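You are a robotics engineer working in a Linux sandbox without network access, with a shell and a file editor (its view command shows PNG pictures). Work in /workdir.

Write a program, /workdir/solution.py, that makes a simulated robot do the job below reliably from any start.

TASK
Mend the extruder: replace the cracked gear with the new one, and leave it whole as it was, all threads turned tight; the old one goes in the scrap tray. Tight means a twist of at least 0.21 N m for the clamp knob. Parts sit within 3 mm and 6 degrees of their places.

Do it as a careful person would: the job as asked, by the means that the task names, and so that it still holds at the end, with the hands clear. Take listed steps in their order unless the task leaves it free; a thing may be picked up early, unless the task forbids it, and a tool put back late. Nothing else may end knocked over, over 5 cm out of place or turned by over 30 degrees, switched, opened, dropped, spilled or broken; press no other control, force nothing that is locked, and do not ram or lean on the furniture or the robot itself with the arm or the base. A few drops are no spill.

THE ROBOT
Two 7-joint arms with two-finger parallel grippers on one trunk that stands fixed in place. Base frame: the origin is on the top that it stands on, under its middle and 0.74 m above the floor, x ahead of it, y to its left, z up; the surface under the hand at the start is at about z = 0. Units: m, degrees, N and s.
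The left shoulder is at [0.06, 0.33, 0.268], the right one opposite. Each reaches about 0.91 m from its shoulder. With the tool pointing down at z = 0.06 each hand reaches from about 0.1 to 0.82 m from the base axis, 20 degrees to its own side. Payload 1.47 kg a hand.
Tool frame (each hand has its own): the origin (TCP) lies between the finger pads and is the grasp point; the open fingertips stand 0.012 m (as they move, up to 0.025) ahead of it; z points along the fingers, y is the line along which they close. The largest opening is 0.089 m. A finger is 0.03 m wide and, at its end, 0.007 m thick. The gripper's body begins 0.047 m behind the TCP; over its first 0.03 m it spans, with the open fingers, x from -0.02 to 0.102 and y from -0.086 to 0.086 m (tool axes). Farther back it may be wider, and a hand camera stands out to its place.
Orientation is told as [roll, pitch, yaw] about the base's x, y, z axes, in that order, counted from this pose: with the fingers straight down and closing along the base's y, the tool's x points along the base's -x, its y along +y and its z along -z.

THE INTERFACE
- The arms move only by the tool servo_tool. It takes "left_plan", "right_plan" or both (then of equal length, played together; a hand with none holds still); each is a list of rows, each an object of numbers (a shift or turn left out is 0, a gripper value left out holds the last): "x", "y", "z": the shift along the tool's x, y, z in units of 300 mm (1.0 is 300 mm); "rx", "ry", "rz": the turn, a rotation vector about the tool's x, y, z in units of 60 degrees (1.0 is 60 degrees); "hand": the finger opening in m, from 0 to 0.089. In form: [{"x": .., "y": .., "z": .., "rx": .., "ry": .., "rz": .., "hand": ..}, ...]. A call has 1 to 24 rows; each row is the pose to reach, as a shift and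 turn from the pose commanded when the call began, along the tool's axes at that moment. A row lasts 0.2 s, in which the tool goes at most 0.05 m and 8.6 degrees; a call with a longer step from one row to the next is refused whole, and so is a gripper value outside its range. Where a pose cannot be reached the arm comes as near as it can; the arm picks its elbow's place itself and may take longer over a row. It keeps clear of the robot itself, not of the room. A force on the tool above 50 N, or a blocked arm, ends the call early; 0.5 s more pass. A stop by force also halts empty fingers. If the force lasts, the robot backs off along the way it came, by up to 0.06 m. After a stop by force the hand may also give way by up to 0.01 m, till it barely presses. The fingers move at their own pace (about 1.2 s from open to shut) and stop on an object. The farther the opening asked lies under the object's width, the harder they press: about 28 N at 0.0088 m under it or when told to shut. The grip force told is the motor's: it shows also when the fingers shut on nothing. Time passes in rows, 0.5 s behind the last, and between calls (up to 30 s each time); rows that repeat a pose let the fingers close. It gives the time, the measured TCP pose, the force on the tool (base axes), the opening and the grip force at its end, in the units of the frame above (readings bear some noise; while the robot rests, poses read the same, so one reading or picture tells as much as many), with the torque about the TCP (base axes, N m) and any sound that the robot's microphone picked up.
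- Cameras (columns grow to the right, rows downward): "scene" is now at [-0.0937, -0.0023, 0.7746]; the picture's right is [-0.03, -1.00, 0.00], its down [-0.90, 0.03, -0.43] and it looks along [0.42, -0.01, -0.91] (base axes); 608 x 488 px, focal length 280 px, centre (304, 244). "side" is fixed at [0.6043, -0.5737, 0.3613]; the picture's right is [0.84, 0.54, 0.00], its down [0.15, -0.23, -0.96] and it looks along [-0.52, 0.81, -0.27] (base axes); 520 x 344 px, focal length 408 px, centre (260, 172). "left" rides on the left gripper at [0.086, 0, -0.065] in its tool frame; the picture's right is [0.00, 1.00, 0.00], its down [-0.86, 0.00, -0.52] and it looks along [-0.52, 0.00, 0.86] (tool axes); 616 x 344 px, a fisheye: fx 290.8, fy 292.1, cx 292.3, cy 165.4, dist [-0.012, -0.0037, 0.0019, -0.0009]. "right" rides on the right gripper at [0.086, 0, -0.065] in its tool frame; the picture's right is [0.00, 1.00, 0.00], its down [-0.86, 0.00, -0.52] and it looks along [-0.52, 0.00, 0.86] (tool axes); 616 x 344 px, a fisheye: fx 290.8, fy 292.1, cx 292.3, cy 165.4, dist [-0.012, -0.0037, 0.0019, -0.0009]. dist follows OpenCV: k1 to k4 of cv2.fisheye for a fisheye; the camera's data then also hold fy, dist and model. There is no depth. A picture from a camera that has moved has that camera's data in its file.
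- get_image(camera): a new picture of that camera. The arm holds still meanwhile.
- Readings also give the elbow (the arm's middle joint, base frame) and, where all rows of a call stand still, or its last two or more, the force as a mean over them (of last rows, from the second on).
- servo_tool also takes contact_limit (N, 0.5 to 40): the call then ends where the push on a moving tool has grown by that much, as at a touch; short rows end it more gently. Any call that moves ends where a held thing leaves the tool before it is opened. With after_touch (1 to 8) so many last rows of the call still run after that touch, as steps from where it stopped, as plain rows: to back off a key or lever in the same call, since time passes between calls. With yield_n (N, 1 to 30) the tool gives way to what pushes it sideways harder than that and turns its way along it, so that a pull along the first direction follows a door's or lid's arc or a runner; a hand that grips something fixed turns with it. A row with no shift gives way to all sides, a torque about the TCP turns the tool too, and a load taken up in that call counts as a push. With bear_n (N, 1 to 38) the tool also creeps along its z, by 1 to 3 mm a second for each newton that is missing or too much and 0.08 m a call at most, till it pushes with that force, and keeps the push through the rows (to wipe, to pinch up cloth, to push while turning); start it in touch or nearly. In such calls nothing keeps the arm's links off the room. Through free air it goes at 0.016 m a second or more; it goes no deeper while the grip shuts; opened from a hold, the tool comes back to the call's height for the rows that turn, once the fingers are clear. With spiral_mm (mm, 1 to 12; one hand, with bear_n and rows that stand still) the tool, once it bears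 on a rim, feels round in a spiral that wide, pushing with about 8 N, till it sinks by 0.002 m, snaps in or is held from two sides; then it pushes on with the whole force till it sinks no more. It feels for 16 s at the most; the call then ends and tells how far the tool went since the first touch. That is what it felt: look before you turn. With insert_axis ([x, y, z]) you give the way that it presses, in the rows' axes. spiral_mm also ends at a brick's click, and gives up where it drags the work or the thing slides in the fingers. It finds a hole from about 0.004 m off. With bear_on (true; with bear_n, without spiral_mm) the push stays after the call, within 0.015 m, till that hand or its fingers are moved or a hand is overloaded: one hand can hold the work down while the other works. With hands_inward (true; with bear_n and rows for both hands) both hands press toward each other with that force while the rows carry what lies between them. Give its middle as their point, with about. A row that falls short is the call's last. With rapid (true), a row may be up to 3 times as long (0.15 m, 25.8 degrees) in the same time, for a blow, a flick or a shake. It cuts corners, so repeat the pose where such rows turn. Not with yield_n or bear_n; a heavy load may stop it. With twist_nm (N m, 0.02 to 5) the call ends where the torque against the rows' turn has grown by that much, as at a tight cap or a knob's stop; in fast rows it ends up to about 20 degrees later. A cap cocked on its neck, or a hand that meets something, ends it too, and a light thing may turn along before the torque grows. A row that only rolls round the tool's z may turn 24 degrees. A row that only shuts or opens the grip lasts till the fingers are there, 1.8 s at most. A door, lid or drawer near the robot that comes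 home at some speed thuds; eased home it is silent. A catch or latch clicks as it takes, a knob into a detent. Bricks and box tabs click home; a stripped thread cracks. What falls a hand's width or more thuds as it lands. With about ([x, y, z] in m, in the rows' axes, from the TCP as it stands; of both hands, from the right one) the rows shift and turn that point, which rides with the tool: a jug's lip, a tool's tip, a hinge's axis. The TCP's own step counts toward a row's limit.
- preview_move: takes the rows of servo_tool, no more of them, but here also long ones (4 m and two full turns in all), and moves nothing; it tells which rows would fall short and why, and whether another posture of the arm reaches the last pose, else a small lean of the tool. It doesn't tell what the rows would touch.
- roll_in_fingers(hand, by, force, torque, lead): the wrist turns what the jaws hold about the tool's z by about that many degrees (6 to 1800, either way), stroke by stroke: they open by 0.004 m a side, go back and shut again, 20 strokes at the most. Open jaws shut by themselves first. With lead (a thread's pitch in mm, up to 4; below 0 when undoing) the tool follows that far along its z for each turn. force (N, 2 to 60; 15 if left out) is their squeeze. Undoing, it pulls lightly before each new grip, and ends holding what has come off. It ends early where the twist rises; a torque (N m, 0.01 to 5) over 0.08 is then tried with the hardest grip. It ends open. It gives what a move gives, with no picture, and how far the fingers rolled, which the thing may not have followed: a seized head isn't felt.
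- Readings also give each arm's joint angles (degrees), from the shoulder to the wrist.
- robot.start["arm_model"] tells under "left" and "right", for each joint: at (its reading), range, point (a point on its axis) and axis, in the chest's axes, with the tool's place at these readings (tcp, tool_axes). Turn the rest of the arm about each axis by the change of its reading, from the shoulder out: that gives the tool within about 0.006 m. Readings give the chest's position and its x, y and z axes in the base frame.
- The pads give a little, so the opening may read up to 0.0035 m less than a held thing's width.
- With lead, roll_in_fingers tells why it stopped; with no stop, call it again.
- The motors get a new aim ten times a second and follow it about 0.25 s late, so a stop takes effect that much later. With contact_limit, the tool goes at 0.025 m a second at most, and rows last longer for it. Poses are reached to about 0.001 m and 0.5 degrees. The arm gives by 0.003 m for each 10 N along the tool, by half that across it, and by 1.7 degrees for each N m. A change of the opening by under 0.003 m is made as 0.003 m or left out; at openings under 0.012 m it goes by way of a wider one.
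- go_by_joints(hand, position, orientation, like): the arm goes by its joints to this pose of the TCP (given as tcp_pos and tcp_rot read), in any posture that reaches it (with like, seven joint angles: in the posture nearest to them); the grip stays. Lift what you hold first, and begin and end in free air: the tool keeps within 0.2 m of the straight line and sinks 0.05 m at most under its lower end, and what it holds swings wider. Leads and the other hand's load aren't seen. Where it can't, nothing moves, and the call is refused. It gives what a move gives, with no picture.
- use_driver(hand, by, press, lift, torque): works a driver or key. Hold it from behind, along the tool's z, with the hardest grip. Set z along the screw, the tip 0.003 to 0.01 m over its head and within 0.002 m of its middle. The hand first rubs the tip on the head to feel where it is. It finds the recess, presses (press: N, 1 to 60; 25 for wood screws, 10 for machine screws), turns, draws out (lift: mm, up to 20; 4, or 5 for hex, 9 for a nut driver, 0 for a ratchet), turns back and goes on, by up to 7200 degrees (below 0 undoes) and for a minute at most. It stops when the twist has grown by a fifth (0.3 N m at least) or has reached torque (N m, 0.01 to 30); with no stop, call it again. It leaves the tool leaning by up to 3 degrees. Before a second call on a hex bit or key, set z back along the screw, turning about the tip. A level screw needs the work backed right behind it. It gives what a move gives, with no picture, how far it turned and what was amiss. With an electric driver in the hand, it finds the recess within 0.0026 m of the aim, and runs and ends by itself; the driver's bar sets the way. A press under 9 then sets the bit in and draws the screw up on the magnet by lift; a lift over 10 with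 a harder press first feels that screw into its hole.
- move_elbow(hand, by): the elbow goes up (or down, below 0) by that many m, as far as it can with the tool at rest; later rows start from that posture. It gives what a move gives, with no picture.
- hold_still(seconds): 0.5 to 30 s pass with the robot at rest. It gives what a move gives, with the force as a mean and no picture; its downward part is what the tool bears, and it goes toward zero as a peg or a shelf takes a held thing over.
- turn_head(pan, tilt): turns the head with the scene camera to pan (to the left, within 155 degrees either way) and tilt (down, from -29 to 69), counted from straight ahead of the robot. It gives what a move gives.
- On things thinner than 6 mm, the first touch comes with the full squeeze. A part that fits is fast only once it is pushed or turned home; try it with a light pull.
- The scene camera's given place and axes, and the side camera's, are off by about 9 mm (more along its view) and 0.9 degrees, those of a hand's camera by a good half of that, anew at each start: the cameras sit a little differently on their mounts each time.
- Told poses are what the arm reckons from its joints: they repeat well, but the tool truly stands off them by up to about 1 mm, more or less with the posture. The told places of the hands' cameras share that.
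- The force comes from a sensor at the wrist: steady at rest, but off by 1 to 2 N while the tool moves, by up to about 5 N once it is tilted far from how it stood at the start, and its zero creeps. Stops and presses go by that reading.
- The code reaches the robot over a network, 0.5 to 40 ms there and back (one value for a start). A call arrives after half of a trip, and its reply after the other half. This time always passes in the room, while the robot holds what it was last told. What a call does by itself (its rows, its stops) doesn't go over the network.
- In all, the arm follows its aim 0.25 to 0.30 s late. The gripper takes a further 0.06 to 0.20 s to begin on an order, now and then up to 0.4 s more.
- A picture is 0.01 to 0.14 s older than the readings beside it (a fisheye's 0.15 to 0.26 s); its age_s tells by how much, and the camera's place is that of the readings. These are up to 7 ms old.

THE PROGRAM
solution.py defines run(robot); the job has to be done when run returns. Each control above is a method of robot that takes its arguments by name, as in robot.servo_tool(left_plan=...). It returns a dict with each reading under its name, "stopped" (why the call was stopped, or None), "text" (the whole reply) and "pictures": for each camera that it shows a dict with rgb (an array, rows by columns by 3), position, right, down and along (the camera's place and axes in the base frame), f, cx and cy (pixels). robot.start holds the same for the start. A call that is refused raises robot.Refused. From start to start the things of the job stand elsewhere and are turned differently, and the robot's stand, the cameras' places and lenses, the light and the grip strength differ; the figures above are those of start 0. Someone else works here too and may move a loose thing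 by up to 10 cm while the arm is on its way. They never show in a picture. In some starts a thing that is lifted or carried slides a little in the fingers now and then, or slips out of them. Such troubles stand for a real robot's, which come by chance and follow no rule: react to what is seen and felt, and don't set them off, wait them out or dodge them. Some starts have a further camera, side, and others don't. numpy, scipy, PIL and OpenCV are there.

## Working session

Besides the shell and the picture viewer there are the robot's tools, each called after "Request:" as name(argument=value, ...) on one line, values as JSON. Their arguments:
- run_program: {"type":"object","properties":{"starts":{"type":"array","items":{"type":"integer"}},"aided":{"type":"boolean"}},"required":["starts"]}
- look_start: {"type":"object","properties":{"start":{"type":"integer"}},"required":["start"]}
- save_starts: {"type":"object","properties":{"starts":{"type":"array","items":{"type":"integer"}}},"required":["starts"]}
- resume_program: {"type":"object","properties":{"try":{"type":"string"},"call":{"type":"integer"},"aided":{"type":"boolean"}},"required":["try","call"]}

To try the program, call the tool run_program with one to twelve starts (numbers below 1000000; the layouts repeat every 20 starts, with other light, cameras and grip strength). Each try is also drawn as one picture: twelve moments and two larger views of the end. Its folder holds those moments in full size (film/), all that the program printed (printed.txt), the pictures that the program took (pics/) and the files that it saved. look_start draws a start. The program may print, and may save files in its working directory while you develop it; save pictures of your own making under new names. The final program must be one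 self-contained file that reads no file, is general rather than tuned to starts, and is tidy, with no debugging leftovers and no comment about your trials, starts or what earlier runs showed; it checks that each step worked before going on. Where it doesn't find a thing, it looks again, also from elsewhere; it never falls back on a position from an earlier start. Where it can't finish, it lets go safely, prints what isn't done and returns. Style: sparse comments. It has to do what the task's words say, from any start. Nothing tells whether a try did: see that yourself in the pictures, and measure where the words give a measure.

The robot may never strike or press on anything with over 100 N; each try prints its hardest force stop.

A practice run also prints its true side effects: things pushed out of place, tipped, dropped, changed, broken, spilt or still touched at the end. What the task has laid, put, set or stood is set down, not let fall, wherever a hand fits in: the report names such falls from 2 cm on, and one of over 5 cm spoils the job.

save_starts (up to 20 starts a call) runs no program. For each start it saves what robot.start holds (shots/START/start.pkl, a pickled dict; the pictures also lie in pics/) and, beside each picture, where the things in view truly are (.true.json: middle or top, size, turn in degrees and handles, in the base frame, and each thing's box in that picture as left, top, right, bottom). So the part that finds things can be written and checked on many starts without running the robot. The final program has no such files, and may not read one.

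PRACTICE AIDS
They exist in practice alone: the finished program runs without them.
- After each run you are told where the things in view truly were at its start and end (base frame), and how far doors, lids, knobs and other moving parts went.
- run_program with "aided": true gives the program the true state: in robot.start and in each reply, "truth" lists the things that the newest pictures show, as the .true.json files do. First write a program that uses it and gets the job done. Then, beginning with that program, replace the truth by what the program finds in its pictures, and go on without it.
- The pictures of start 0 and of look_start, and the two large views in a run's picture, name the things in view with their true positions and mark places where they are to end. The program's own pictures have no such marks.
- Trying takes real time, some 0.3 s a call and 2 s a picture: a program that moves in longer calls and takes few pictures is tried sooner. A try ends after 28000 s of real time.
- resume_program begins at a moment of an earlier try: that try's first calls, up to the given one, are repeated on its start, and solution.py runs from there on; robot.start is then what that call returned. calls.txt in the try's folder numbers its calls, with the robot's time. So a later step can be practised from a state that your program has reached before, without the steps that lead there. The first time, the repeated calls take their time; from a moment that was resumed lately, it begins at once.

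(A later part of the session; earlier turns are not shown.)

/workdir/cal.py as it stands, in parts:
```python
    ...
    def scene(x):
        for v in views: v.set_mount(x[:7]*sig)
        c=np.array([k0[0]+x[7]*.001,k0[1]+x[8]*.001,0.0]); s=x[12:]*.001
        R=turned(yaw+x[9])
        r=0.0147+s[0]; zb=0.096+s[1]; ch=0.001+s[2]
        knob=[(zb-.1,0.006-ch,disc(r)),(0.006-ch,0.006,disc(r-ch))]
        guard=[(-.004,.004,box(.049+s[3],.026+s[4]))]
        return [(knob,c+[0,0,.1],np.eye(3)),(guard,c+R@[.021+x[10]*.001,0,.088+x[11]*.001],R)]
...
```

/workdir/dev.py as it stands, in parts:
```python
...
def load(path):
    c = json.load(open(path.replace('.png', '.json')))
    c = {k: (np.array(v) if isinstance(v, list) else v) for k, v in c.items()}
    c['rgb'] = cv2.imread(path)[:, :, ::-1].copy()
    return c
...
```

```bash
cd /workdir; sed -n 421,900p p2.py; cat dbg.py; cat exp1.py; cat logs.py
```

```text
        self.arm.fingers(self.arm.part.width + 0.018)

    def set_down(self, place):
        arm = self.arm
        goal = self.hand_for(place, arm.yaw)
        arm.move(goal + UP * 0.04)
        arm.feel(goal - UP * 0.003)
        if arm.at[2] > goal[2] + 0.014:
            self.fixed = np.vstack([self.fixed, level(place, 0.03)])
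            raise Hitch("the place to set down was not free")
        self.let_go()

    def free_spot(self):
        """A place on the table near the extruder with room for the held part and the hand, and a yaw for it."""
        arm, part = self.arm, self.arm.part
        points = self.obstacles(part)
        others = [pose.at for other, pose in self.where.items() if other is not part and pose.at[2] < 0.03]
        best = None
        for radius, angle in product((0.11, 0.13, 0.16, 0.2), range(0, 360, 15)):
            place = self.stud.point([0.02, 0, 0]) + turned(angle)[:, 0] * radius
            free = np.linalg.norm(points[:, :2] - place[:2], axis=1).min() - part.radius
            if free < 0.02 or arm.ease(place) < 0.01 or clear_of_robot(place)[0] > place[0]:
                continue
            yaws = [yaw for yaw in self.easy_yaw(place) + np.arange(-90, 91, 30)
                    if abs(yaw - arm.mid_yaw(place)) <= WRIST_SWING]
            yaw, room = self.roomiest(part, place + UP * part.grip, yaws, arm.yaw)
            elbow_room = min([apart(place, other) for other in others] + [0.13])
            merit = 4 * room + elbow_room - 0.5 * radius - 3e-4 * abs(yaw - arm.yaw)
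            if room > 0.01 and (best is None or merit > best[0]):
                best = merit, place, yaw
        if best is None:
            raise GiveUp("there is no free place on the table")
        return best[1:]

    def lay_aside(self):
        place, yaw = self.free_spot()
        self.carry(place, yaw)
        self.set_down(place)

    def into_tray(self):
        arm = self.arm
        for _ in range(3):
            place = self.where[TRAY].at
            if arm.ease(place) < STRAINED:
                break
            self.carry(place, self.roomiest(OLD_GEAR, place + UP * OLD_GEAR.grip, arm.yaws(place), arm.yaw)[0])
            arm.move(arm.at + UP * 0.03)
            view = arm.look()
            seen = view.sightings(TRAY, 0.0)
            if not seen:
                break
            rough = Pose(seen[0][0], turned(view.long_way(seen[0][1], TRAY_RIM)))
            self.where[TRAY] = fit([view], [(TRAY, rough, spread(5, 5, yaw=5))])[0][0]
            if apart(self.where[TRAY].at, place) < 0.03:
                place = level(self.where[TRAY].at, TRAY_FLOOR)
                arm.move(self.hand_for(level(place, 0.07), arm.yaw))
                return self.set_down(place)
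        self.lay_aside()
        self.locate(TRAY)

    def in_tray(self, pose):
        if pose.at[2] > TRAY_RIM:
            return False
        x, y, _ = self.locate(TRAY).inverse().point(pose.at)
        return abs(x) < TRAY.half[0] - 0.015 and abs(y) < TRAY.half[1] - 0.015

    def onto_stud(self):
        """Lowers the held part over the stud, and feels it home if it catches on the way."""
        arm, part = self.arm, self.arm.part
        seat = self.seat[part]
        place = level(seat.at, KNOB_LOOSE) if part is KNOB else seat.at

        def aligned_yaw():
            turn = seat.yaw - Pose(np.zeros(3), tool_axes(arm.yaw)).carrying(arm.held).yaw
            if part is GUARD:
                return arm.unwrapped(arm.yaw + turn, place)
            return self.easy_yaw(place) + (0 if part is KNOB else wrap(turn + arm.yaw - self.easy_yaw(place), TOOTH))

        self.carry(place, aligned_yaw())
        self.measure_hold()
        goal = self.hand_for(place, aligned_yaw())
        arm.move(level(goal, goal[2] - place[2] + STUD_TOP + 0.005), aligned_yaw())
        arm.feel(goal - UP * 0.003, step=0.001 if part is KNOB else 0.0015)
        sway = 0 if part is KNOB else 1.5 if part is GUARD else TOOTH / 2
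        for search in ("yield", "sway", "spiral", "yield", "sway", "spiral"):
            if arm.at[2] < goal[2] + (0.0012 if part is KNOB else 0.003):
                break
            turns = np.sin(np.linspace(0, 2 * np.pi, 17)) * sway if search == "sway" else np.zeros(6)
            guards = {"yield": {"yield_n": 1}, "sway": {}, "spiral": {"spiral_mm": 3}}[search]
            arm.play([arm.aim.moved(spread(yaw=turn)) for turn in turns], arm.yaw, arm.pitch, bear_n=6, **guards)
        else:
            if arm.at[2] > goal[2] + 0.005:
                raise Hitch(f"the {part.name} did not go on")
        if part is KNOB:
            self.start_thread()
        self.let_go()

    # ------------------------------------------------------------ the thread

    def start_thread(self):
        """Turns the held knob about its own axis while bearing on it."""
        arm = self.arm
        centre = arm.aim.point(arm.held.at)
        for end in (arm.mid_yaw(centre) + 50, arm.mid_yaw(centre) - WRIST_SWING):
            yaws = np.linspace(arm.yaw, end, 2 + int(abs(end - arm.yaw) / 7.8))[1:]
            arm.play([Pose(level(self.hand_for(centre, yaw), arm.at[2]), tool_axes(yaw)) for yaw in yaws],
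                     end, 0.0, bear_n=4)

    def take_knob(self, z, side):
        """Turns the open hand to one end of the wrist's swing and grips the knob; returns the knob's height."""
        arm = self.arm
        yaw = arm.mid_yaw(self.stud.at) + side * WRIST_SWING
        if apart(arm.at, self.stud.at) > 0.005 or arm.at[2] > z + KNOB.grip + 0.01:
            arm.travel(level(self.stud.at, z + KNOB.grip + 0.025), yaw)
            arm.fingers(KNOB.width + 0.014)
        else:
            arm.fingers(KNOB.width + 0.014)
            arm.roll(yaw - arm.yaw)
        z = self.knob_height(z)
        if not arm.feel(level(self.stud.at, z + KNOB.grip), force=8):
            raise Hitch("the fingers met something over the knob")
        arm.grip(KNOB, self.where[KNOB])
        return z

    def unscrew(self, z):
        """Ends with the knob off the stud and in the fingers."""
        arm, stroke = self.arm, 2 * WRIST_SWING
        for _ in range(20):
            z = self.take_knob(z, -1)
            arm.roll(stroke, PITCH * stroke / 360)
            z += PITCH * stroke / 360
            if z > KNOB_LOOSE - 0.002 and arm.feel(arm.at + UP * 0.006, force=4):
                return
        raise GiveUp("the knob does not come off")

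    def screw_down(self, z):
        arm, stroke = self.arm, 2 * WRIST_SWING
        for _ in range(20):
            z = self.take_knob(z, 1)
            if z > KNOB_LOOSE - 0.001:
                arm.move(arm.at - UP * MM)
            free = arm.roll(-stroke, -PITCH * stroke / 360, pace=12, twist_nm=0.12)
            if not free and z < KNOB_SEAT + 0.002:
                return
            z -= PITCH * stroke / 360 * free
        raise GiveUp("the knob does not go down")

    def tighten(self):
        """Turns the knob till a fresh grip can't turn it further with the torque."""
        arm = self.arm
        for _ in range(6):
            self.take_knob(KNOB_SEAT, 0.3)
            arm.part = None
            reply = self.link("roll_in_fingers", hand=arm.side, by=360, force=30, lead=PITCH / MM, torque=TORQUE)
            arm.adopt_readings()
            if "torque" in (reply["stopped"] or "") and abs(reply["fingers rolled"]) < 6:
                return
        raise GiveUp("the knob did not take the torque")

    # ------------------------------------------------------------ steps

    def recover(self):
        """Frees the hand after a hitch without letting anything fall."""
        arm = self.arm
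        self.link("hold_still", seconds=1.0)
        arm.adopt_readings()
        if arm.part and arm.read("opening") > arm.part.width - 0.004:
            pose = arm.tool.carrying(arm.held)
            if arm.part is KNOB and self.on_stud(KNOB, pose) and pose.at[2] < STUD_TOP:
                return self.let_go()
            if pose.at[2] < CARRY - 0.005 and not arm.feel(arm.at + UP * (CARRY - pose.at[2]), force=30):
                return self.let_go()
            return self.lay_aside()
        arm.fingers(max(arm.read("opening"), 0.03) + 0.01 if arm.read("opening") < 0.06 else arm.read("opening"))

    def persist(self, attempt):
        """Repeats an attempt until it reports success."""
        hitch = None
        for _ in range(TRIES):
            try:
                if hitch:
                    self.recover()
                hitch = None
                if attempt():
                    return
            except Hitch as error:
                hitch = error
                print(f"Trying again: {error}")
        raise GiveUp(str(hitch or "it did not work in several attempts"))

    def find_extruder(self):
        self.survey()
        self.measure_extruder()
        return True

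    def take_off(self, part):
        pose = self.locate(part)
        if pose.at[2] < 0.02:
            return True
        if part is KNOB and self.on_stud(KNOB, pose):
            self.unscrew(pose.at[2])
        else:
            self.pick(part, pose)
        self.lay_aside()

    def scrap_old_gear(self):
        pose = self.locate(OLD_GEAR, self.where[TRAY].at)
        if self.in_tray(pose):
            return True
        if self.seated(OLD_GEAR, pose):
            self.seat[NEW_GEAR] = Pose(self.seat[NEW_GEAR].at, turned(pose.yaw))
        self.pick(OLD_GEAR, pose)
        self.into_tray()

    def put_on(self, part):
        pose = self.locate(part, self.stud.at)
        if self.on_stud(part, pose) if part is KNOB else self.seated(part, pose):
            return True
        self.pick(part, pose)
        self.onto_stud()

    def fasten(self):
        if self.put_on(KNOB):
            self.use_arm_for(self.stud.at)
            self.screw_down(self.where[KNOB].at[2])
            self.tighten()
            return self.seated(KNOB, self.locate(KNOB))

    def steps(self):
        return [("find the extruder", self.find_extruder),
                ("take the knob off", lambda: self.take_off(KNOB)),
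                ("take the guard off", lambda: self.take_off(GUARD)),
                ("put the cracked gear in the scrap tray", self.scrap_old_gear),
                ("fit the new gear", lambda: self.put_on(NEW_GEAR)),
                ("put the guard back", lambda: self.put_on(GUARD)),
                ("screw the knob on tight", self.fasten)]


def run(robot):
    job = Job(robot)
    steps = job.steps()
    try:
        while steps:
            job.persist(steps[0][1])
            steps.pop(0)
        print("The extruder is mended.")
    except GiveUp as why:
        print(f"Stopped: {why}. Not done: {'; '.join(name for name, _ in steps)}.")
    for _ in range(3):
        try:
            job.recover()
            job.arm.rise()
            return
        except (Hitch, GiveUp) as why:
            print(f"The hand is not clear yet: {why}")


# ======== development trace
import pickle as _pk, time as _tm, traceback as _tb
np.set_printoptions(suppress=True, linewidth=200)
_N = {KNOB: "clamp knob", GUARD: "gear guard", OLD_GEAR: "cracked gear", NEW_GEAR: "new gear", TRAY: "scrap tray"}
_LOG, _OUT, _S = [], open("trace.txt", "w"), {"truth": {}, "calls": 0}
def _say(*a):
    print("%3d %5.1f" % (_S["calls"], _S.get("clock", 0)), *a, file=_OUT, flush=True)
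_call = Link.__call__
def _c(self, control, **kw):
    r = _call(self, control, **kw); _S["calls"] += 1; _S["clock"] = self.readings["clock"]; _S["link"] = self
    for sd, sg in (("left", 1), ("right", -1)):
        e = self.readings[sd + "_elbow"]
        if _S["calls"] > 3: _S["elbow" + sd] = max(_S.get("elbow" + sd, 0), sg * e[1]); _S["back"] = min(_S.get("back", 1), e[0])
    if control == "get_image":
        for o in r.get("truth") or []: _S["truth"][o["name"]] = o
        arm = [a for a in _S["job"].arms if a.side == kw["camera"]]
        _LOG.append(dict(pic=r["pictures"][kw["camera"]], truth=r.get("truth"), call=_S["calls"], who=[f.name for f in _tb.extract_stack()][-5:-1],
                         mount=arm[0].mount if arm else None, bias=arm[0].bias if arm else None, read={k: v for k, v in self.readings.items() if k.startswith(kw["camera"])}))
    elif r.get("stopped") and not ({"contact_limit", "twist_nm"} & set(kw)) or "50" in (r.get("stopped") or "")[10:]: _say("STOP", control, r["stopped"][:150])
    if control == "roll_in_fingers": _say("   rolled", r.get("fingers rolled"))
    return r
Link.__call__ = _c
def _err(part, pose):
    o = _S["truth"].get(_N[part])
    s = "%s at %s yaw %.1f lean %.1f" % (part.name, (pose.at * 1000).round(1), pose.yaw, pose.lean)
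    if o:
        e = (pose.point(UP * part.height / 2) - o["centre"]) * 1000
        s += " | err %s yaw %.1f tilt %s" % (e.round(1), wrap(pose.yaw - o["yaw"], 15 if part.round else 360), o["tilt"])
    return s
_fit = fit
def fit(views, things, *a, **k):
    r = _fit(views, things, *a, **k); _S["share"] = np.round(r[1], 2); return r
_best = best_fit
def best_fit(*a):
    r = _best(*a); _S["share"] = round(r[1], 2); return r
def _wrap(cls, name, after):
    f = getattr(cls, name)
    def g(self, *a, **k):
        r = f(self, *a, **k); after(self, a, r); return r
    setattr(cls, name, g)
_wrap(Job, "__init__", lambda j, a, r: _S.update(job=j))
_wrap(Job, "calibrate", lambda j, a, r: _say("calib", j.arm.side, (j.arm.mount * [1e3, 1e3, 1e3, 1, 1, 1]).round(2), _S["share"], _err(KNOB, r[0]), _err(GUARD, r[1])))
_wrap(Arm, "park", lambda m, a, r: _say("park", m.side, m.read("joint angles")) if _S.get("pk" + m.side) != m.read("joint angles") and not _S.update({"pk" + m.side: m.read("joint angles")}) else 0)
_wrap(Job, "inspect", lambda j, a, r: _say("inspect", j.arm.side, _S["share"], _err(a[0], r[0]) if r[0] else ("MISS", a[0].name, a[1].round(3), r[1], _S["truth"].get(_N[a[0]]))))
_wrap(Job, "knob_height", lambda j, a, r: _say("   knob z %.1f" % (r * 1000), _S["share"], _S["truth"].get("clamp knob", {}).get("foot_top_z")))
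_wrap(Job, "measure_hold", lambda j, a, r: _say("hold", (j.arm.held.at * 1000).round(1), _S["share"], _err(j.arm.part, j.arm.tool.carrying(j.arm.held))))
_wrap(Arm, "grip", lambda m, a, r: _say("grip", m.read("opening"), m.read("finger_force"), (m.held.at * 1000).round(1), "yaw %.0f" % m.yaw, _S["share"], _err(*a)) if a[0] is not KNOB or a[1].at[2] < 0.05 else 0)
_wrap(Arm, "play", lambda m, a, r: _say("   bear ->", (m.at * 1000).round(1), m.read("force")) if m.part and len(a[0]) in (6, 17) and m.at[2] < 0.14 else 0)
_wrap(Job, "let_go", lambda j, a, r: _say("let go at", (j.arm.at * 1000).round(1)))
_hi = Hitch.__init__
def _h(self, *a): _hi(self, *a); _say("HITCH", *a, [f.name for f in _tb.extract_stack()][-6:-1])
Hitch.__init__ = _h
_run = run
def run(robot):
    try: _run(robot)
    finally: _say("elbow out", _S.get("elbowleft"), _S.get("elbowright"), "back", _S.get("back")); _pk.dump(_LOG, open("log.pkl", "wb"))


_sd = Job.set_down
def _set_down(self, place):
    arm = self.arm
    arm.look()
    o = _S["truth"].get(_N[arm.part]); exp = arm.tool.carrying(arm.held)
    e = (np.array(o["centre"]) - exp.point(UP * arm.part.height / 2)) @ arm.tool.axes * 1000
    _say("SLIDE", arm.part.name.replace(" ", "_"), e.round(1), "tilt", o["tilt"], "dyaw %.1f" % wrap(o["yaw"] - exp.yaw, 15 if arm.part.round else 180), arm.read("opening"), arm.read("finger_force"))
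    _sd(self, place)
Job.set_down = _set_down
def _steps(self):
    def cycle(part):
        self.pick(part, self.locate(part) if _S.pop("lost", 0) or part not in _S.setdefault("seen", set()) else self.where[part]); _S["seen"].add(part)
        self.lay_aside(); return True
    def safe(part):
        try: return cycle(part)
        except Hitch: _S["lost"] = 1; raise
    return [("a", self.find_extruder), ("b", lambda: self.take_off(KNOB)), ("c", lambda: self.take_off(GUARD))] + [("x", lambda p=p: safe(p)) for k in range(7) for p in (NEW_GEAR, GUARD, KNOB)]
Job.steps = _steps
import random
_fs = Job.free_spot
def _free(self):
    old = self.fixed
    self.fixed = np.vstack([old, level(self.arm.at, 0.01)])
    try: return _fs(self)
    finally: self.fixed = old
Job.free_spot = _free
import pickle, glob, numpy as np, cv2
def logs(pat):
    for d in sorted(glob.glob('runs/'+pat), key=lambda s:(s.split('_')[0], int(s.split('start')[1]))):
        try: yield d.split('/')[-1], pickle.load(open(d+'/log.pkl','rb'))
        except FileNotFoundError: pass
def pic(r): return r['pictures'][r['side']]
def grid(ims, nc, path='v/a.png'):
    ims=list(ims)
    while len(ims)%nc: ims.append(ims[0]*0)
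    cv2.imwrite(path, np.vstack([np.hstack(ims[i:i+nc]) for i in range(0,len(ims),nc)])[:,:,::-1])
def crop(view, uv, half, s, pts=(), cols=((0,255,255),(255,0,255),(255,255,0)), gain=1.0):
    M=np.array([[s,0,-(uv[0]-half)*s],[0,s,-(uv[1]-half)*s]],float)
    im=cv2.warpAffine((255*(np.clip(view.rgb,0,255)/255)**(1/gain)).astype(np.uint8),M,(int(2*half*s),)*2,flags=cv2.INTER_CUBIC)
    for P,c in zip(pts,cols):
        for p in np.asarray(P).reshape(-1,2):
            q=M@[*p,1]; cv2.circle(im,(int(round(q[0])),int(round(q[1]))),1,c,-1)
    return im
def ring(c,r,z,n=60):
    a=np.linspace(0,2*np.pi,n,endpoint=False); return np.column_stack([c[0]+r*np.cos(a),c[1]+r*np.sin(a),np.full(n,z)])
```

```bash
cd /workdir; ls; ls runs | tail -30; ls runs/025_start18; cat runs/025_start18/trace.txt | cut -c1-220 | head -80
```

```text
cal.py
col.py
dbg.py
dev.py
exp1.py
g1.py
g2.py
g3.py
gfit.py
lib.py
logs.py
mont.py
p1.py
p1_v1.py
p2.py
p2_v1.py
pics
pr.py
probe.py
probe2.py
runs
shots
solution.py
start0
t.py
tv.py
v
vis.py
walls.py
021_start12
021_start2
021_start3
021_start4
021_start5
021_start6
021_start7
021_start8
021_start9
022_start4
023_start4
024_start4
025_start0
025_start13
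025_start14
025_start15
025_start16
025_start17
025_start18
025_start2
025_start6
025_start7
026_start10
026_start11
026_start14
026_start15
026_start18
026_start4
026_start5
026_start8
calls.txt
film
film.png
log.pkl
pics
printed.txt
solution.py
trace.txt
  1   2.8 park left [94.5, -0.6, -93.7, 58.2, -0.5, 121.6, -89.3]
  2   5.0 park right [98.7, -0.5, -98.0, 58.2, -0.6, 121.6, -89.4]
  5   7.1 park left [97.0, -2.6, -93.1, 58.0, -2.9, 121.9, -87.6]
 17  24.4 calib left [ 1.56  0.48 -5.17  0.04 -0.06  0.29] [1.25 1.05] knob at [319.9 -82.4  92. ] yaw 89.9 lean 0.0 | err [-0.1 -0.4  0. ] yaw -0.1 tilt 0 guard at [319.9 -61.   84. ] yaw 89.6 lean 0.0 | err [-0.1  0.  
 19  29.0 park left [54.9, 0.5, -55.6, 58.0, 0.6, 121.8, -90.6]
 31  44.0 calib right [ 3.57  1.76 -5.3  -0.22 -0.32 -0.26] [1.26 1.01] knob at [318.4 -82.8  92. ] yaw 89.7 lean 0.0 | err [-1.6 -0.8  0. ] yaw -0.3 tilt 0 guard at [318.4 -61.6  84. ] yaw 89.8 lean 0.0 | err [-1.6 -0.6
 39  50.7 inspect right 1.22 knob at [318.4 -82.9  91.5] yaw 89.7 lean 0.0 | err [-1.6 -0.9 -0.5] yaw -0.3 tilt 0
 45  57.4    knob z 91.6 1.26 [0.092, 0.106]
 52  70.1    knob z 93.1 1.23 [0.093, 0.107]
 59  80.3    knob z 93.8 1.21 [0.094, 0.108]
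 66  90.5    knob z 94.7 1.23 [0.095, 0.109]
 73 100.7    knob z 95.7 1.21 [0.096, 0.11]
 80 111.0    knob z 96.4 1.24 [0.096, 0.11]
 88 122.3    knob z 97.6 1.22 [0.097, 0.111]
 96 133.7    knob z 98.5 1.21 [0.098, 0.112]
104 145.1    knob z 99.2 1.23 [0.099, 0.113]
114 162.9 let go at [204.7   1.3  28. ]
123 171.4 inspect right 1.23 knob at [205.2   0.6  -1.6] yaw -99.6 lean 0.0 | err [-0.8 -1.4 -1.6] yaw 5.4 tilt 0
131 178.7 inspect right 1.3 guard at [318.4 -62.   84.2] yaw 89.9 lean 0.0 | err [-1.6 -1.   0.2] yaw 179.9 tilt 0
141 193.2 grip 0.0521 26.8 [ 0.  -0.2 24.4] yaw -90 1.18 guard at [318.6 -61.9  84.2] yaw 89.9 lean 0.0 | err [-1.4 -0.9  0.2] yaw 179.9 tilt 0
143 196.6 STOP servo_tool stopped in row 1 (right hand): the held thing left the tool; the commanded pose is now the measured one
143 196.6 HITCH the guard left the fingers ['carry', 'rise', 'g', 'play', 'check_hold']
154 207.9 inspect right 0.12 ('MISS', 'guard', array([ 0.319, -0.062,  0.084]), array([ 0.39745247, -0.0068053 ,  0.        ]), {'name': 'gear guard', 'centre': [0.401, -0.007, 0.004], 'size': [0.098, 0.052, 0.008], 'yaw
162 215.1 inspect right 1.23 guard at [398.6  -8.   -0.1] yaw 106.5 lean 0.0 | err [-2.4 -1.  -0.1] yaw 179.5 tilt 0
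170 221.9 inspect right 0.57 cracked gear at [318.1 -82.9  60.8] yaw 83.5 lean 0.0 | err [-1.9 -0.9  0.2] yaw 0.5 tilt 0
180 237.6 grip 0.0229 27.6 [ 0.3 -0.7 36.6] yaw -96 0.55 cracked gear at [318.  -82.9  60.8] yaw 83.4 lean 0.0 | err [-2.  -0.9  0.2] yaw 0.4 tilt 0
191 255.5 let go at [329.1 127.5  40.2]
200 264.1 inspect right 0.83 cracked gear at [327.9 127.5   5.2] yaw 83.1 lean 0.0 | err [-2.1 -1.5  0.6] yaw 0.1 tilt 0
208 270.8 inspect right 1.25 scrap tray at [328.1 128.8  -1.8] yaw 89.8 lean 0.0 | err [-1.9 -1.2 -1.8] yaw 179.8 tilt 0
216 279.4 inspect right 0.84 new gear at [ 389.4 -209.4    1. ] yaw -6.2 lean 0.0 | err [-1.6 -0.4  0.4] yaw -0.2 tilt 0
226 292.2 grip 0.0229 27.8 [-0.4 -0.3 36.3] yaw -110 0.81 new gear at [ 389.3 -209.8    0.9] yaw -6.2 lean 0.0 | err [-1.7 -0.8  0.3] yaw -0.2 tilt 0
231 296.4 hold [-1.2 -0.2 37.4] 0.51 new gear at [317.9 -83.8 116.9] yaw -6.3 lean 1.2 | err [-2.2 -2.1 -0.7] yaw -0.3 tilt 0
234 303.3    bear -> [319.4 -82.2 109.6] [-0.3, -0.8, 0.3]
235 307.2    bear -> [319.3 -81.2  96.1] [-1.3, 0.2, 4.6]
236 308.8 let go at [319.3 -81.2  96.1]
245 317.2 inspect right 0.77 new gear at [318.2 -82.8  61.2] yaw 80.8 lean 0.0 | err [-1.8 -0.8  0.6] yaw -0.2 tilt 0
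253 325.5 inspect right 1.3 guard at [398.8  -7.4  -0. ] yaw 106.6 lean 0.0 | err [-2.2 -0.4 -0. ] yaw 179.6 tilt 0
264 349.1 HITCH the fingers met something over the guard ['run', 'persist', '<lambda>', 'put_on', 'pick']
274 359.7 inspect right 1.36 guard at [398.7  -7.5  -0.3] yaw 106.6 lean 0.0 | err [-2.3 -0.5 -0.3] yaw 179.6 tilt 0
285 383.0 HITCH the fingers met something over the guard ['run', 'persist', '<lambda>', 'put_on', 'pick']
295 393.4 inspect right 1.3 guard at [399.1  -7.5   0.1] yaw 106.5 lean 0.0 | err [-1.9 -0.5  0.1] yaw 179.5 tilt 0
306 416.9 HITCH the fingers met something over the guard ['run', 'persist', '<lambda>', 'put_on', 'pick']
316 427.2 inspect right 1.35 guard at [398.7  -7.6  -0. ] yaw 106.5 lean 0.0 | err [-2.3 -0.6 -0. ] yaw 179.5 tilt 0
327 450.9 HITCH the fingers met something over the guard ['run', 'persist', '<lambda>', 'put_on', 'pick']
337 461.4 inspect right 1.34 guard at [398.8  -7.4  -0. ] yaw 106.5 lean 0.0 | err [-2.2 -0.4 -0. ] yaw 179.5 tilt 0
348 485.1 HITCH the fingers met something over the guard ['run', 'persist', '<lambda>', 'put_on', 'pick']
358 495.8 inspect right 1.31 guard at [399.   -7.5  -0.1] yaw 106.5 lean 0.0 | err [-2.  -0.5 -0.1] yaw 179.5 tilt 0
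369 519.3 HITCH the fingers met something over the guard ['run', 'persist', '<lambda>', 'put_on', 'pick']
379 529.6 inspect right 1.34 guard at [398.8  -7.5   0.1] yaw 106.5 lean 0.0 | err [-2.2 -0.5  0.1] yaw 179.5 tilt 0
390 553.1 HITCH the fingers met something over the guard ['run', 'persist', '<lambda>', 'put_on', 'pick']
400 563.6 inspect right 1.33 guard at [398.7  -7.6  -0.2] yaw 106.6 lean 0.0 | err [-2.3 -0.6 -0.2] yaw 179.6 tilt 0
411 587.0 HITCH the fingers met something over the guard ['run', 'persist', '<lambda>', 'put_on', 'pick']
413 589.8 elbow out 0.34 0.3761 back -0.0099
```

View /workdir/start0/pics/000_side.png

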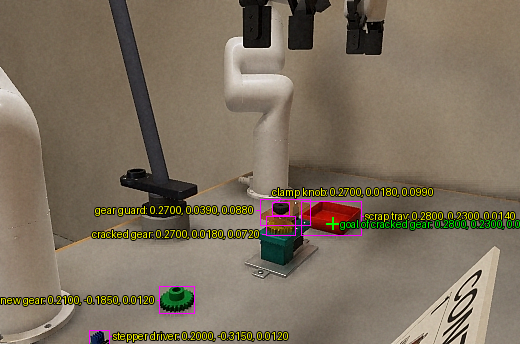

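```bash
cd /workdir; for d in runs/026_start{5,8,14,18}; do echo $d; grep -E "SLIDE|HITCH" $d/trace.txt | awk '{ if ($3=="SLIDE") { s=$0; gsub(/[\[\]]/," ",s); split(s,a," "); if (a[7]>3||a[7]<-3||a[5]>2.5||a[5]<-2.5) print; else n++ } else print } END {print n, "quiet"}' | cut -c1-130 | head -24; done; grep -A8 "^46[01]" runs/026_start8/trace.txt | cut -c1-250
```

```text
runs/026_start5
144 200.3 HITCH the guard left the fingers ['feel', 'move', 'g', 'play', 'check_hold']
167 230.2 HITCH the guard left the fingers ['carry', 'rise', 'g', 'play', 'check_hold']
227 305.2 HITCH something is in the way to the guard ['persist', '<lambda>', 'safe', 'cycle', 'pick']
243 331.1 HITCH something is in the way to the guard ['persist', '<lambda>', 'safe', 'cycle', 'pick']
259 356.4 HITCH something is in the way to the guard ['persist', '<lambda>', 'safe', 'cycle', 'pick']
275 381.8 HITCH something is in the way to the guard ['persist', '<lambda>', 'safe', 'cycle', 'pick']
291 407.0 HITCH something is in the way to the guard ['persist', '<lambda>', 'safe', 'cycle', 'pick']
307 432.4 HITCH something is in the way to the guard ['persist', '<lambda>', 'safe', 'cycle', 'pick']
323 457.8 HITCH something is in the way to the guard ['persist', '<lambda>', 'safe', 'cycle', 'pick']
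339 483.1 HITCH something is in the way to the guard ['persist', '<lambda>', 'safe', 'cycle', 'pick']
2 quiet
runs/026_start8
266 362.9 HITCH the guard is no longer where it was ['persist', '<lambda>', 'safe', 'cycle', 'pick']
349 480.2 HITCH the guard left the fingers ['carry', 'rise', 'g', 'play', 'check_hold']
411 562.4 SLIDE new_gear [-3.1  0.4  5.9] tilt 0 dyaw 1.2 0.0227 28.0
461 637.9 HITCH the new gear left the fingers ['carry', 'rise', 'g', 'play', 'check_hold']
482 663.3 HITCH the fingers did not close on the new gear ['safe', 'cycle', 'pick', 'g', 'grip']
503 688.4 HITCH the fingers did not close on the new gear ['safe', 'cycle', 'pick', 'g', 'grip']
524 713.8 HITCH the fingers did not close on the new gear ['safe', 'cycle', 'pick', 'g', 'grip']
545 739.0 HITCH the fingers did not close on the new gear ['safe', 'cycle', 'pick', 'g', 'grip']
566 764.9 HITCH the fingers did not close on the new gear ['safe', 'cycle', 'pick', 'g', 'grip']
587 790.8 HITCH the fingers did not close on the new gear ['safe', 'cycle', 'pick', 'g', 'grip']
608 816.3 HITCH the fingers did not close on the new gear ['safe', 'cycle', 'pick', 'g', 'grip']
13 quiet
runs/026_start14
146 208.0 HITCH the guard left the fingers ['carry', 'move', 'g', 'play', 'check_hold']
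234 315.6 HITCH the knob is no longer where it was ['persist', '<lambda>', 'safe', 'cycle', 'pick']
286 377.8 SLIDE new_gear [-0.1 -0.7  7.5] tilt 0 dyaw 0.6 0.0229 28.1
340 458.4 SLIDE new_gear [-2.   0.2  6.6] tilt 0 dyaw 1.8 0.0229 28.3
376 510.7 SLIDE knob [ -33.6 -117.2  117.6] tilt 0 dyaw 1.0 0.0295 28.1
394 538.3 SLIDE new_gear [   7.1 -112.8  117.3] tilt 0 dyaw 1.3 0.0229 28.1
430 590.8 SLIDE knob [-53.7  63.4 117.7] tilt 0 dyaw 1.1 0.0295 27.6
448 617.7 SLIDE new_gear [-20.1  62.  117.6] tilt 0 dyaw 2.1 0.0229 28.3
484 668.8 SLIDE knob [ 41.7 114.6 117.5] tilt 0 dyaw 0.8 0.0301 28.1
502 694.3 SLIDE new_gear [ -10.4 -205.1  116.8] tilt 0 dyaw -0.7 0.0229 27.6
556 776.9 SLIDE new_gear [-3.7 -0.1  6.2] tilt 0 dyaw 3.8 0.0229 27.5
592 829.9 SLIDE knob [-52.3 -43.  117.9] tilt 0 dyaw 3.9 0.0295 27.6
12 quiet
runs/026_start18
325 446.6 HITCH the guard left the fingers ['carry', 'move', 'g', 'play', 'check_hold']
413 564.0 HITCH the guard left the fingers ['carry', 'rise', 'g', 'play', 'check_hold']
565 776.6 SLIDE knob [ 3.6  0.4 -2.9] tilt 0 dyaw 0.1 0.0296 28.2
619 853.6 SLIDE knob [ 3.  -0.5 -3. ] tilt 0 dyaw -0.0 0.0296 28.0
21 quiet
460 636.6 grip 0.0227 27.8 [-0.  -0.4 35.8] yaw -163 0.45 new gear at [427.8  66.5   6.4] yaw -66.5 lean 0.8 | err [2.6 0.6 5.8] yaw -1.5 tilt 0
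461 637.9 STOP servo_tool stopped in row 3 (right hand): the held thing left the tool; the commanded pose is now the measured one
461 637.9 HITCH the new gear left the fingers ['carry', 'rise', 'g', 'play', 'check_hold']
472 649.5 inspect right 1.01 new gear at [435.7  19.1  12.7] yaw -0.2 lean 0.0 | err [-0.3  0.1 12.1] yaw -0.2 tilt 180
482 663.3 HITCH the fingers did not close on the new gear ['safe', 'cycle', 'pick', 'g', 'grip']
493 675.3 inspect right 1.01 new gear at [436.1  19.4  12.7] yaw -0.1 lean 0.0 | err [ 0.1  0.4 12.1] yaw -0.1 tilt 180
503 688.4 HITCH the fingers did not close on the new gear ['safe', 'cycle', 'pick', 'g', 'grip']
514 700.8 inspect right 1.04 new gear at [436.4  19.5  13.3] yaw -0.1 lean 0.0 | err [ 0.4  0.5 12.7] yaw -0.1 tilt 180
524 713.8 HITCH the fingers did not close on the new gear ['safe', 'cycle', 'pick', 'g', 'grip']
535 725.8 inspect right 1.05 new gear at [435.9  19.4  12.2] yaw 0.0 lean 0.0 | err [-0.1  0.4 11.6] yaw 0.0 tilt 180
545 739.0 HITCH the fingers did not close on the new gear ['safe', 'cycle', 'pick', 'g', 'grip']
```

```bash
cd /workdir; python3 -c "
import pickle,glob
s=pickle.load(open('shots/0/start.pkl','rb'))
for k,v in s['arm_model']['left'].items(): print(k,v)
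" | cut -c1-900; ls shots | tr '\n' ' '; python3 -c "
import json;d=json.load(open(sorted(__import__('glob').glob('shots/0/pics/*scene.true.json'))[0]))
for o in (d if isinstance(d,list) else d.get('things',d)): print(o)" | cut -c1-330
```

```text
at [51.88, -32.05, -17.42, 120.56, -9.13, 90.31, -143.03]
range [[-175.0, 175.0], [-116.0, 118.0], [-175.0, 175.0], [-3.0, 181.0], [-175.0, 175.0], [-95.0, 178.0], [-175.0, 175.0]]
point [[0.06, 0.33, 0.0], [0.06, 0.33, 0.0], [-0.036, 0.4523, 0.2484], [0.0026, 0.4286, 0.275], [0.2834, 0.2328, 0.3532], [0.2834, 0.2328, 0.3532], [0.3441, 0.1872, 0.2562]]
axis [[0.0, 0.0, -1.0], [0.7867, 0.6173, 0.0], [0.3275, -0.4174, -0.8476], [0.594, 0.7886, -0.1588], [-0.7992, 0.601, -0.005], [0.601, 0.7992, -0.0001], [0.0003, -0.0001, 1.0]]
slides [False, False, False, False, False, False, False]
tcp [0.3441, 0.1872, 0.1064]
tool_axes [[-1.0, -0.0004, 0.0003], [-0.0004, 1.0, 0.0001], [-0.0003, 0.0001, -1.0]]
0 1 10 11 12 13 14 15 16 17 18 19 2 3 4 5 6 7 8 9 {'name': 'new gear', 'centre': [0.21, -0.185, 0.012], 'size': [0.051, 0.051, 0.023], 'yaw': 141.0, 'tilt': 0, 'foot_top_z': [0.0, 0.023], 'box': [357, 254, 374, 271]}
{'name': 'gear guard', 'centre': [0.27, 0.039, 0.088], 'size': [0.098, 0.052, 0.008], 'yaw': -90.0, 'tilt': 0, 'foot_top_z': [0.084, 0.092], 'box': [270, 224, 306, 242]}
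{'name': 'clamp knob', 'centre': [0.27, 0.018, 0.099], 'size': [0.03, 0.03, 0.014], 'yaw': -90.0, 'tilt': 0, 'foot_top_z': [0.092, 0.106], 'box': [290, 225, 301, 236]}
{'name': 'cracked gear', 'centre': [0.27, 0.018, 0.072], 'size': [0.051, 0.051, 0.023], 'yaw': -82.0, 'tilt': 0, 'foot_top_z': [0.06, 0.083], 'box': [287, 231, 305, 245]}
{'name': 'scrap', 'top': [0.28, 0.23, 0.004], 'size': [0.104, 0.094], 'yaw': -90.0}
{'name': 'scrap tray', 'centre': [0.28, 0.23, 0.014], 'size': [0.11, 0.1, 0.028], 'yaw': -90.0, 'tilt': 0, 'foot_top_z': [0.0, 0.028], 'box': [206, 226, 247, 260]}
{'name': 'wireless module', 'centre': [0.325, -0.31, 0.007], 'size': [0.026, 0.032, 0.014], 'yaw': -84.0, 'tilt': 0, 'foot_top_z': [0.0, 0.014], 'box': [396, 222, 407, 232]}
{'name': 'stepper driver', 'centre': [0.26, -0.315, 0.012], 'size': [0.015, 0.02, 0.024], 'yaw': 90.0, 'tilt': 0, 'foot_top_z': [0.0, 0.024], 'box': [403, 242, 410, 250]}
{'name': 'stepper driver', 'centre': [0.32, -0.375, 0.012], 'size': [0.015, 0.02, 0.024], 'yaw': -78.0, 'tilt': 0, 'foot_top_z': [0.0, 0.024], 'box': [419, 224, 426, 232]}
{'name': 'stepper driver', 'centre': [0.2, -0.315, 0.012], 'size': [0.015, 0.02, 0.024], 'yaw': 0.0, 'tilt': 0, 'foot_top_z': [0.0, 0.024], 'box': [406, 261, 414, 267]}
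{'name': 'stepper driver', 'centre': [0.26, -0.375, 0.012], 'size': [0.015, 0.02, 0.024], 'yaw': -98.0, 'tilt': 0, 'foot_top_z': [0.0, 0.024], 'box': [423, 241, 430, 250]}
```

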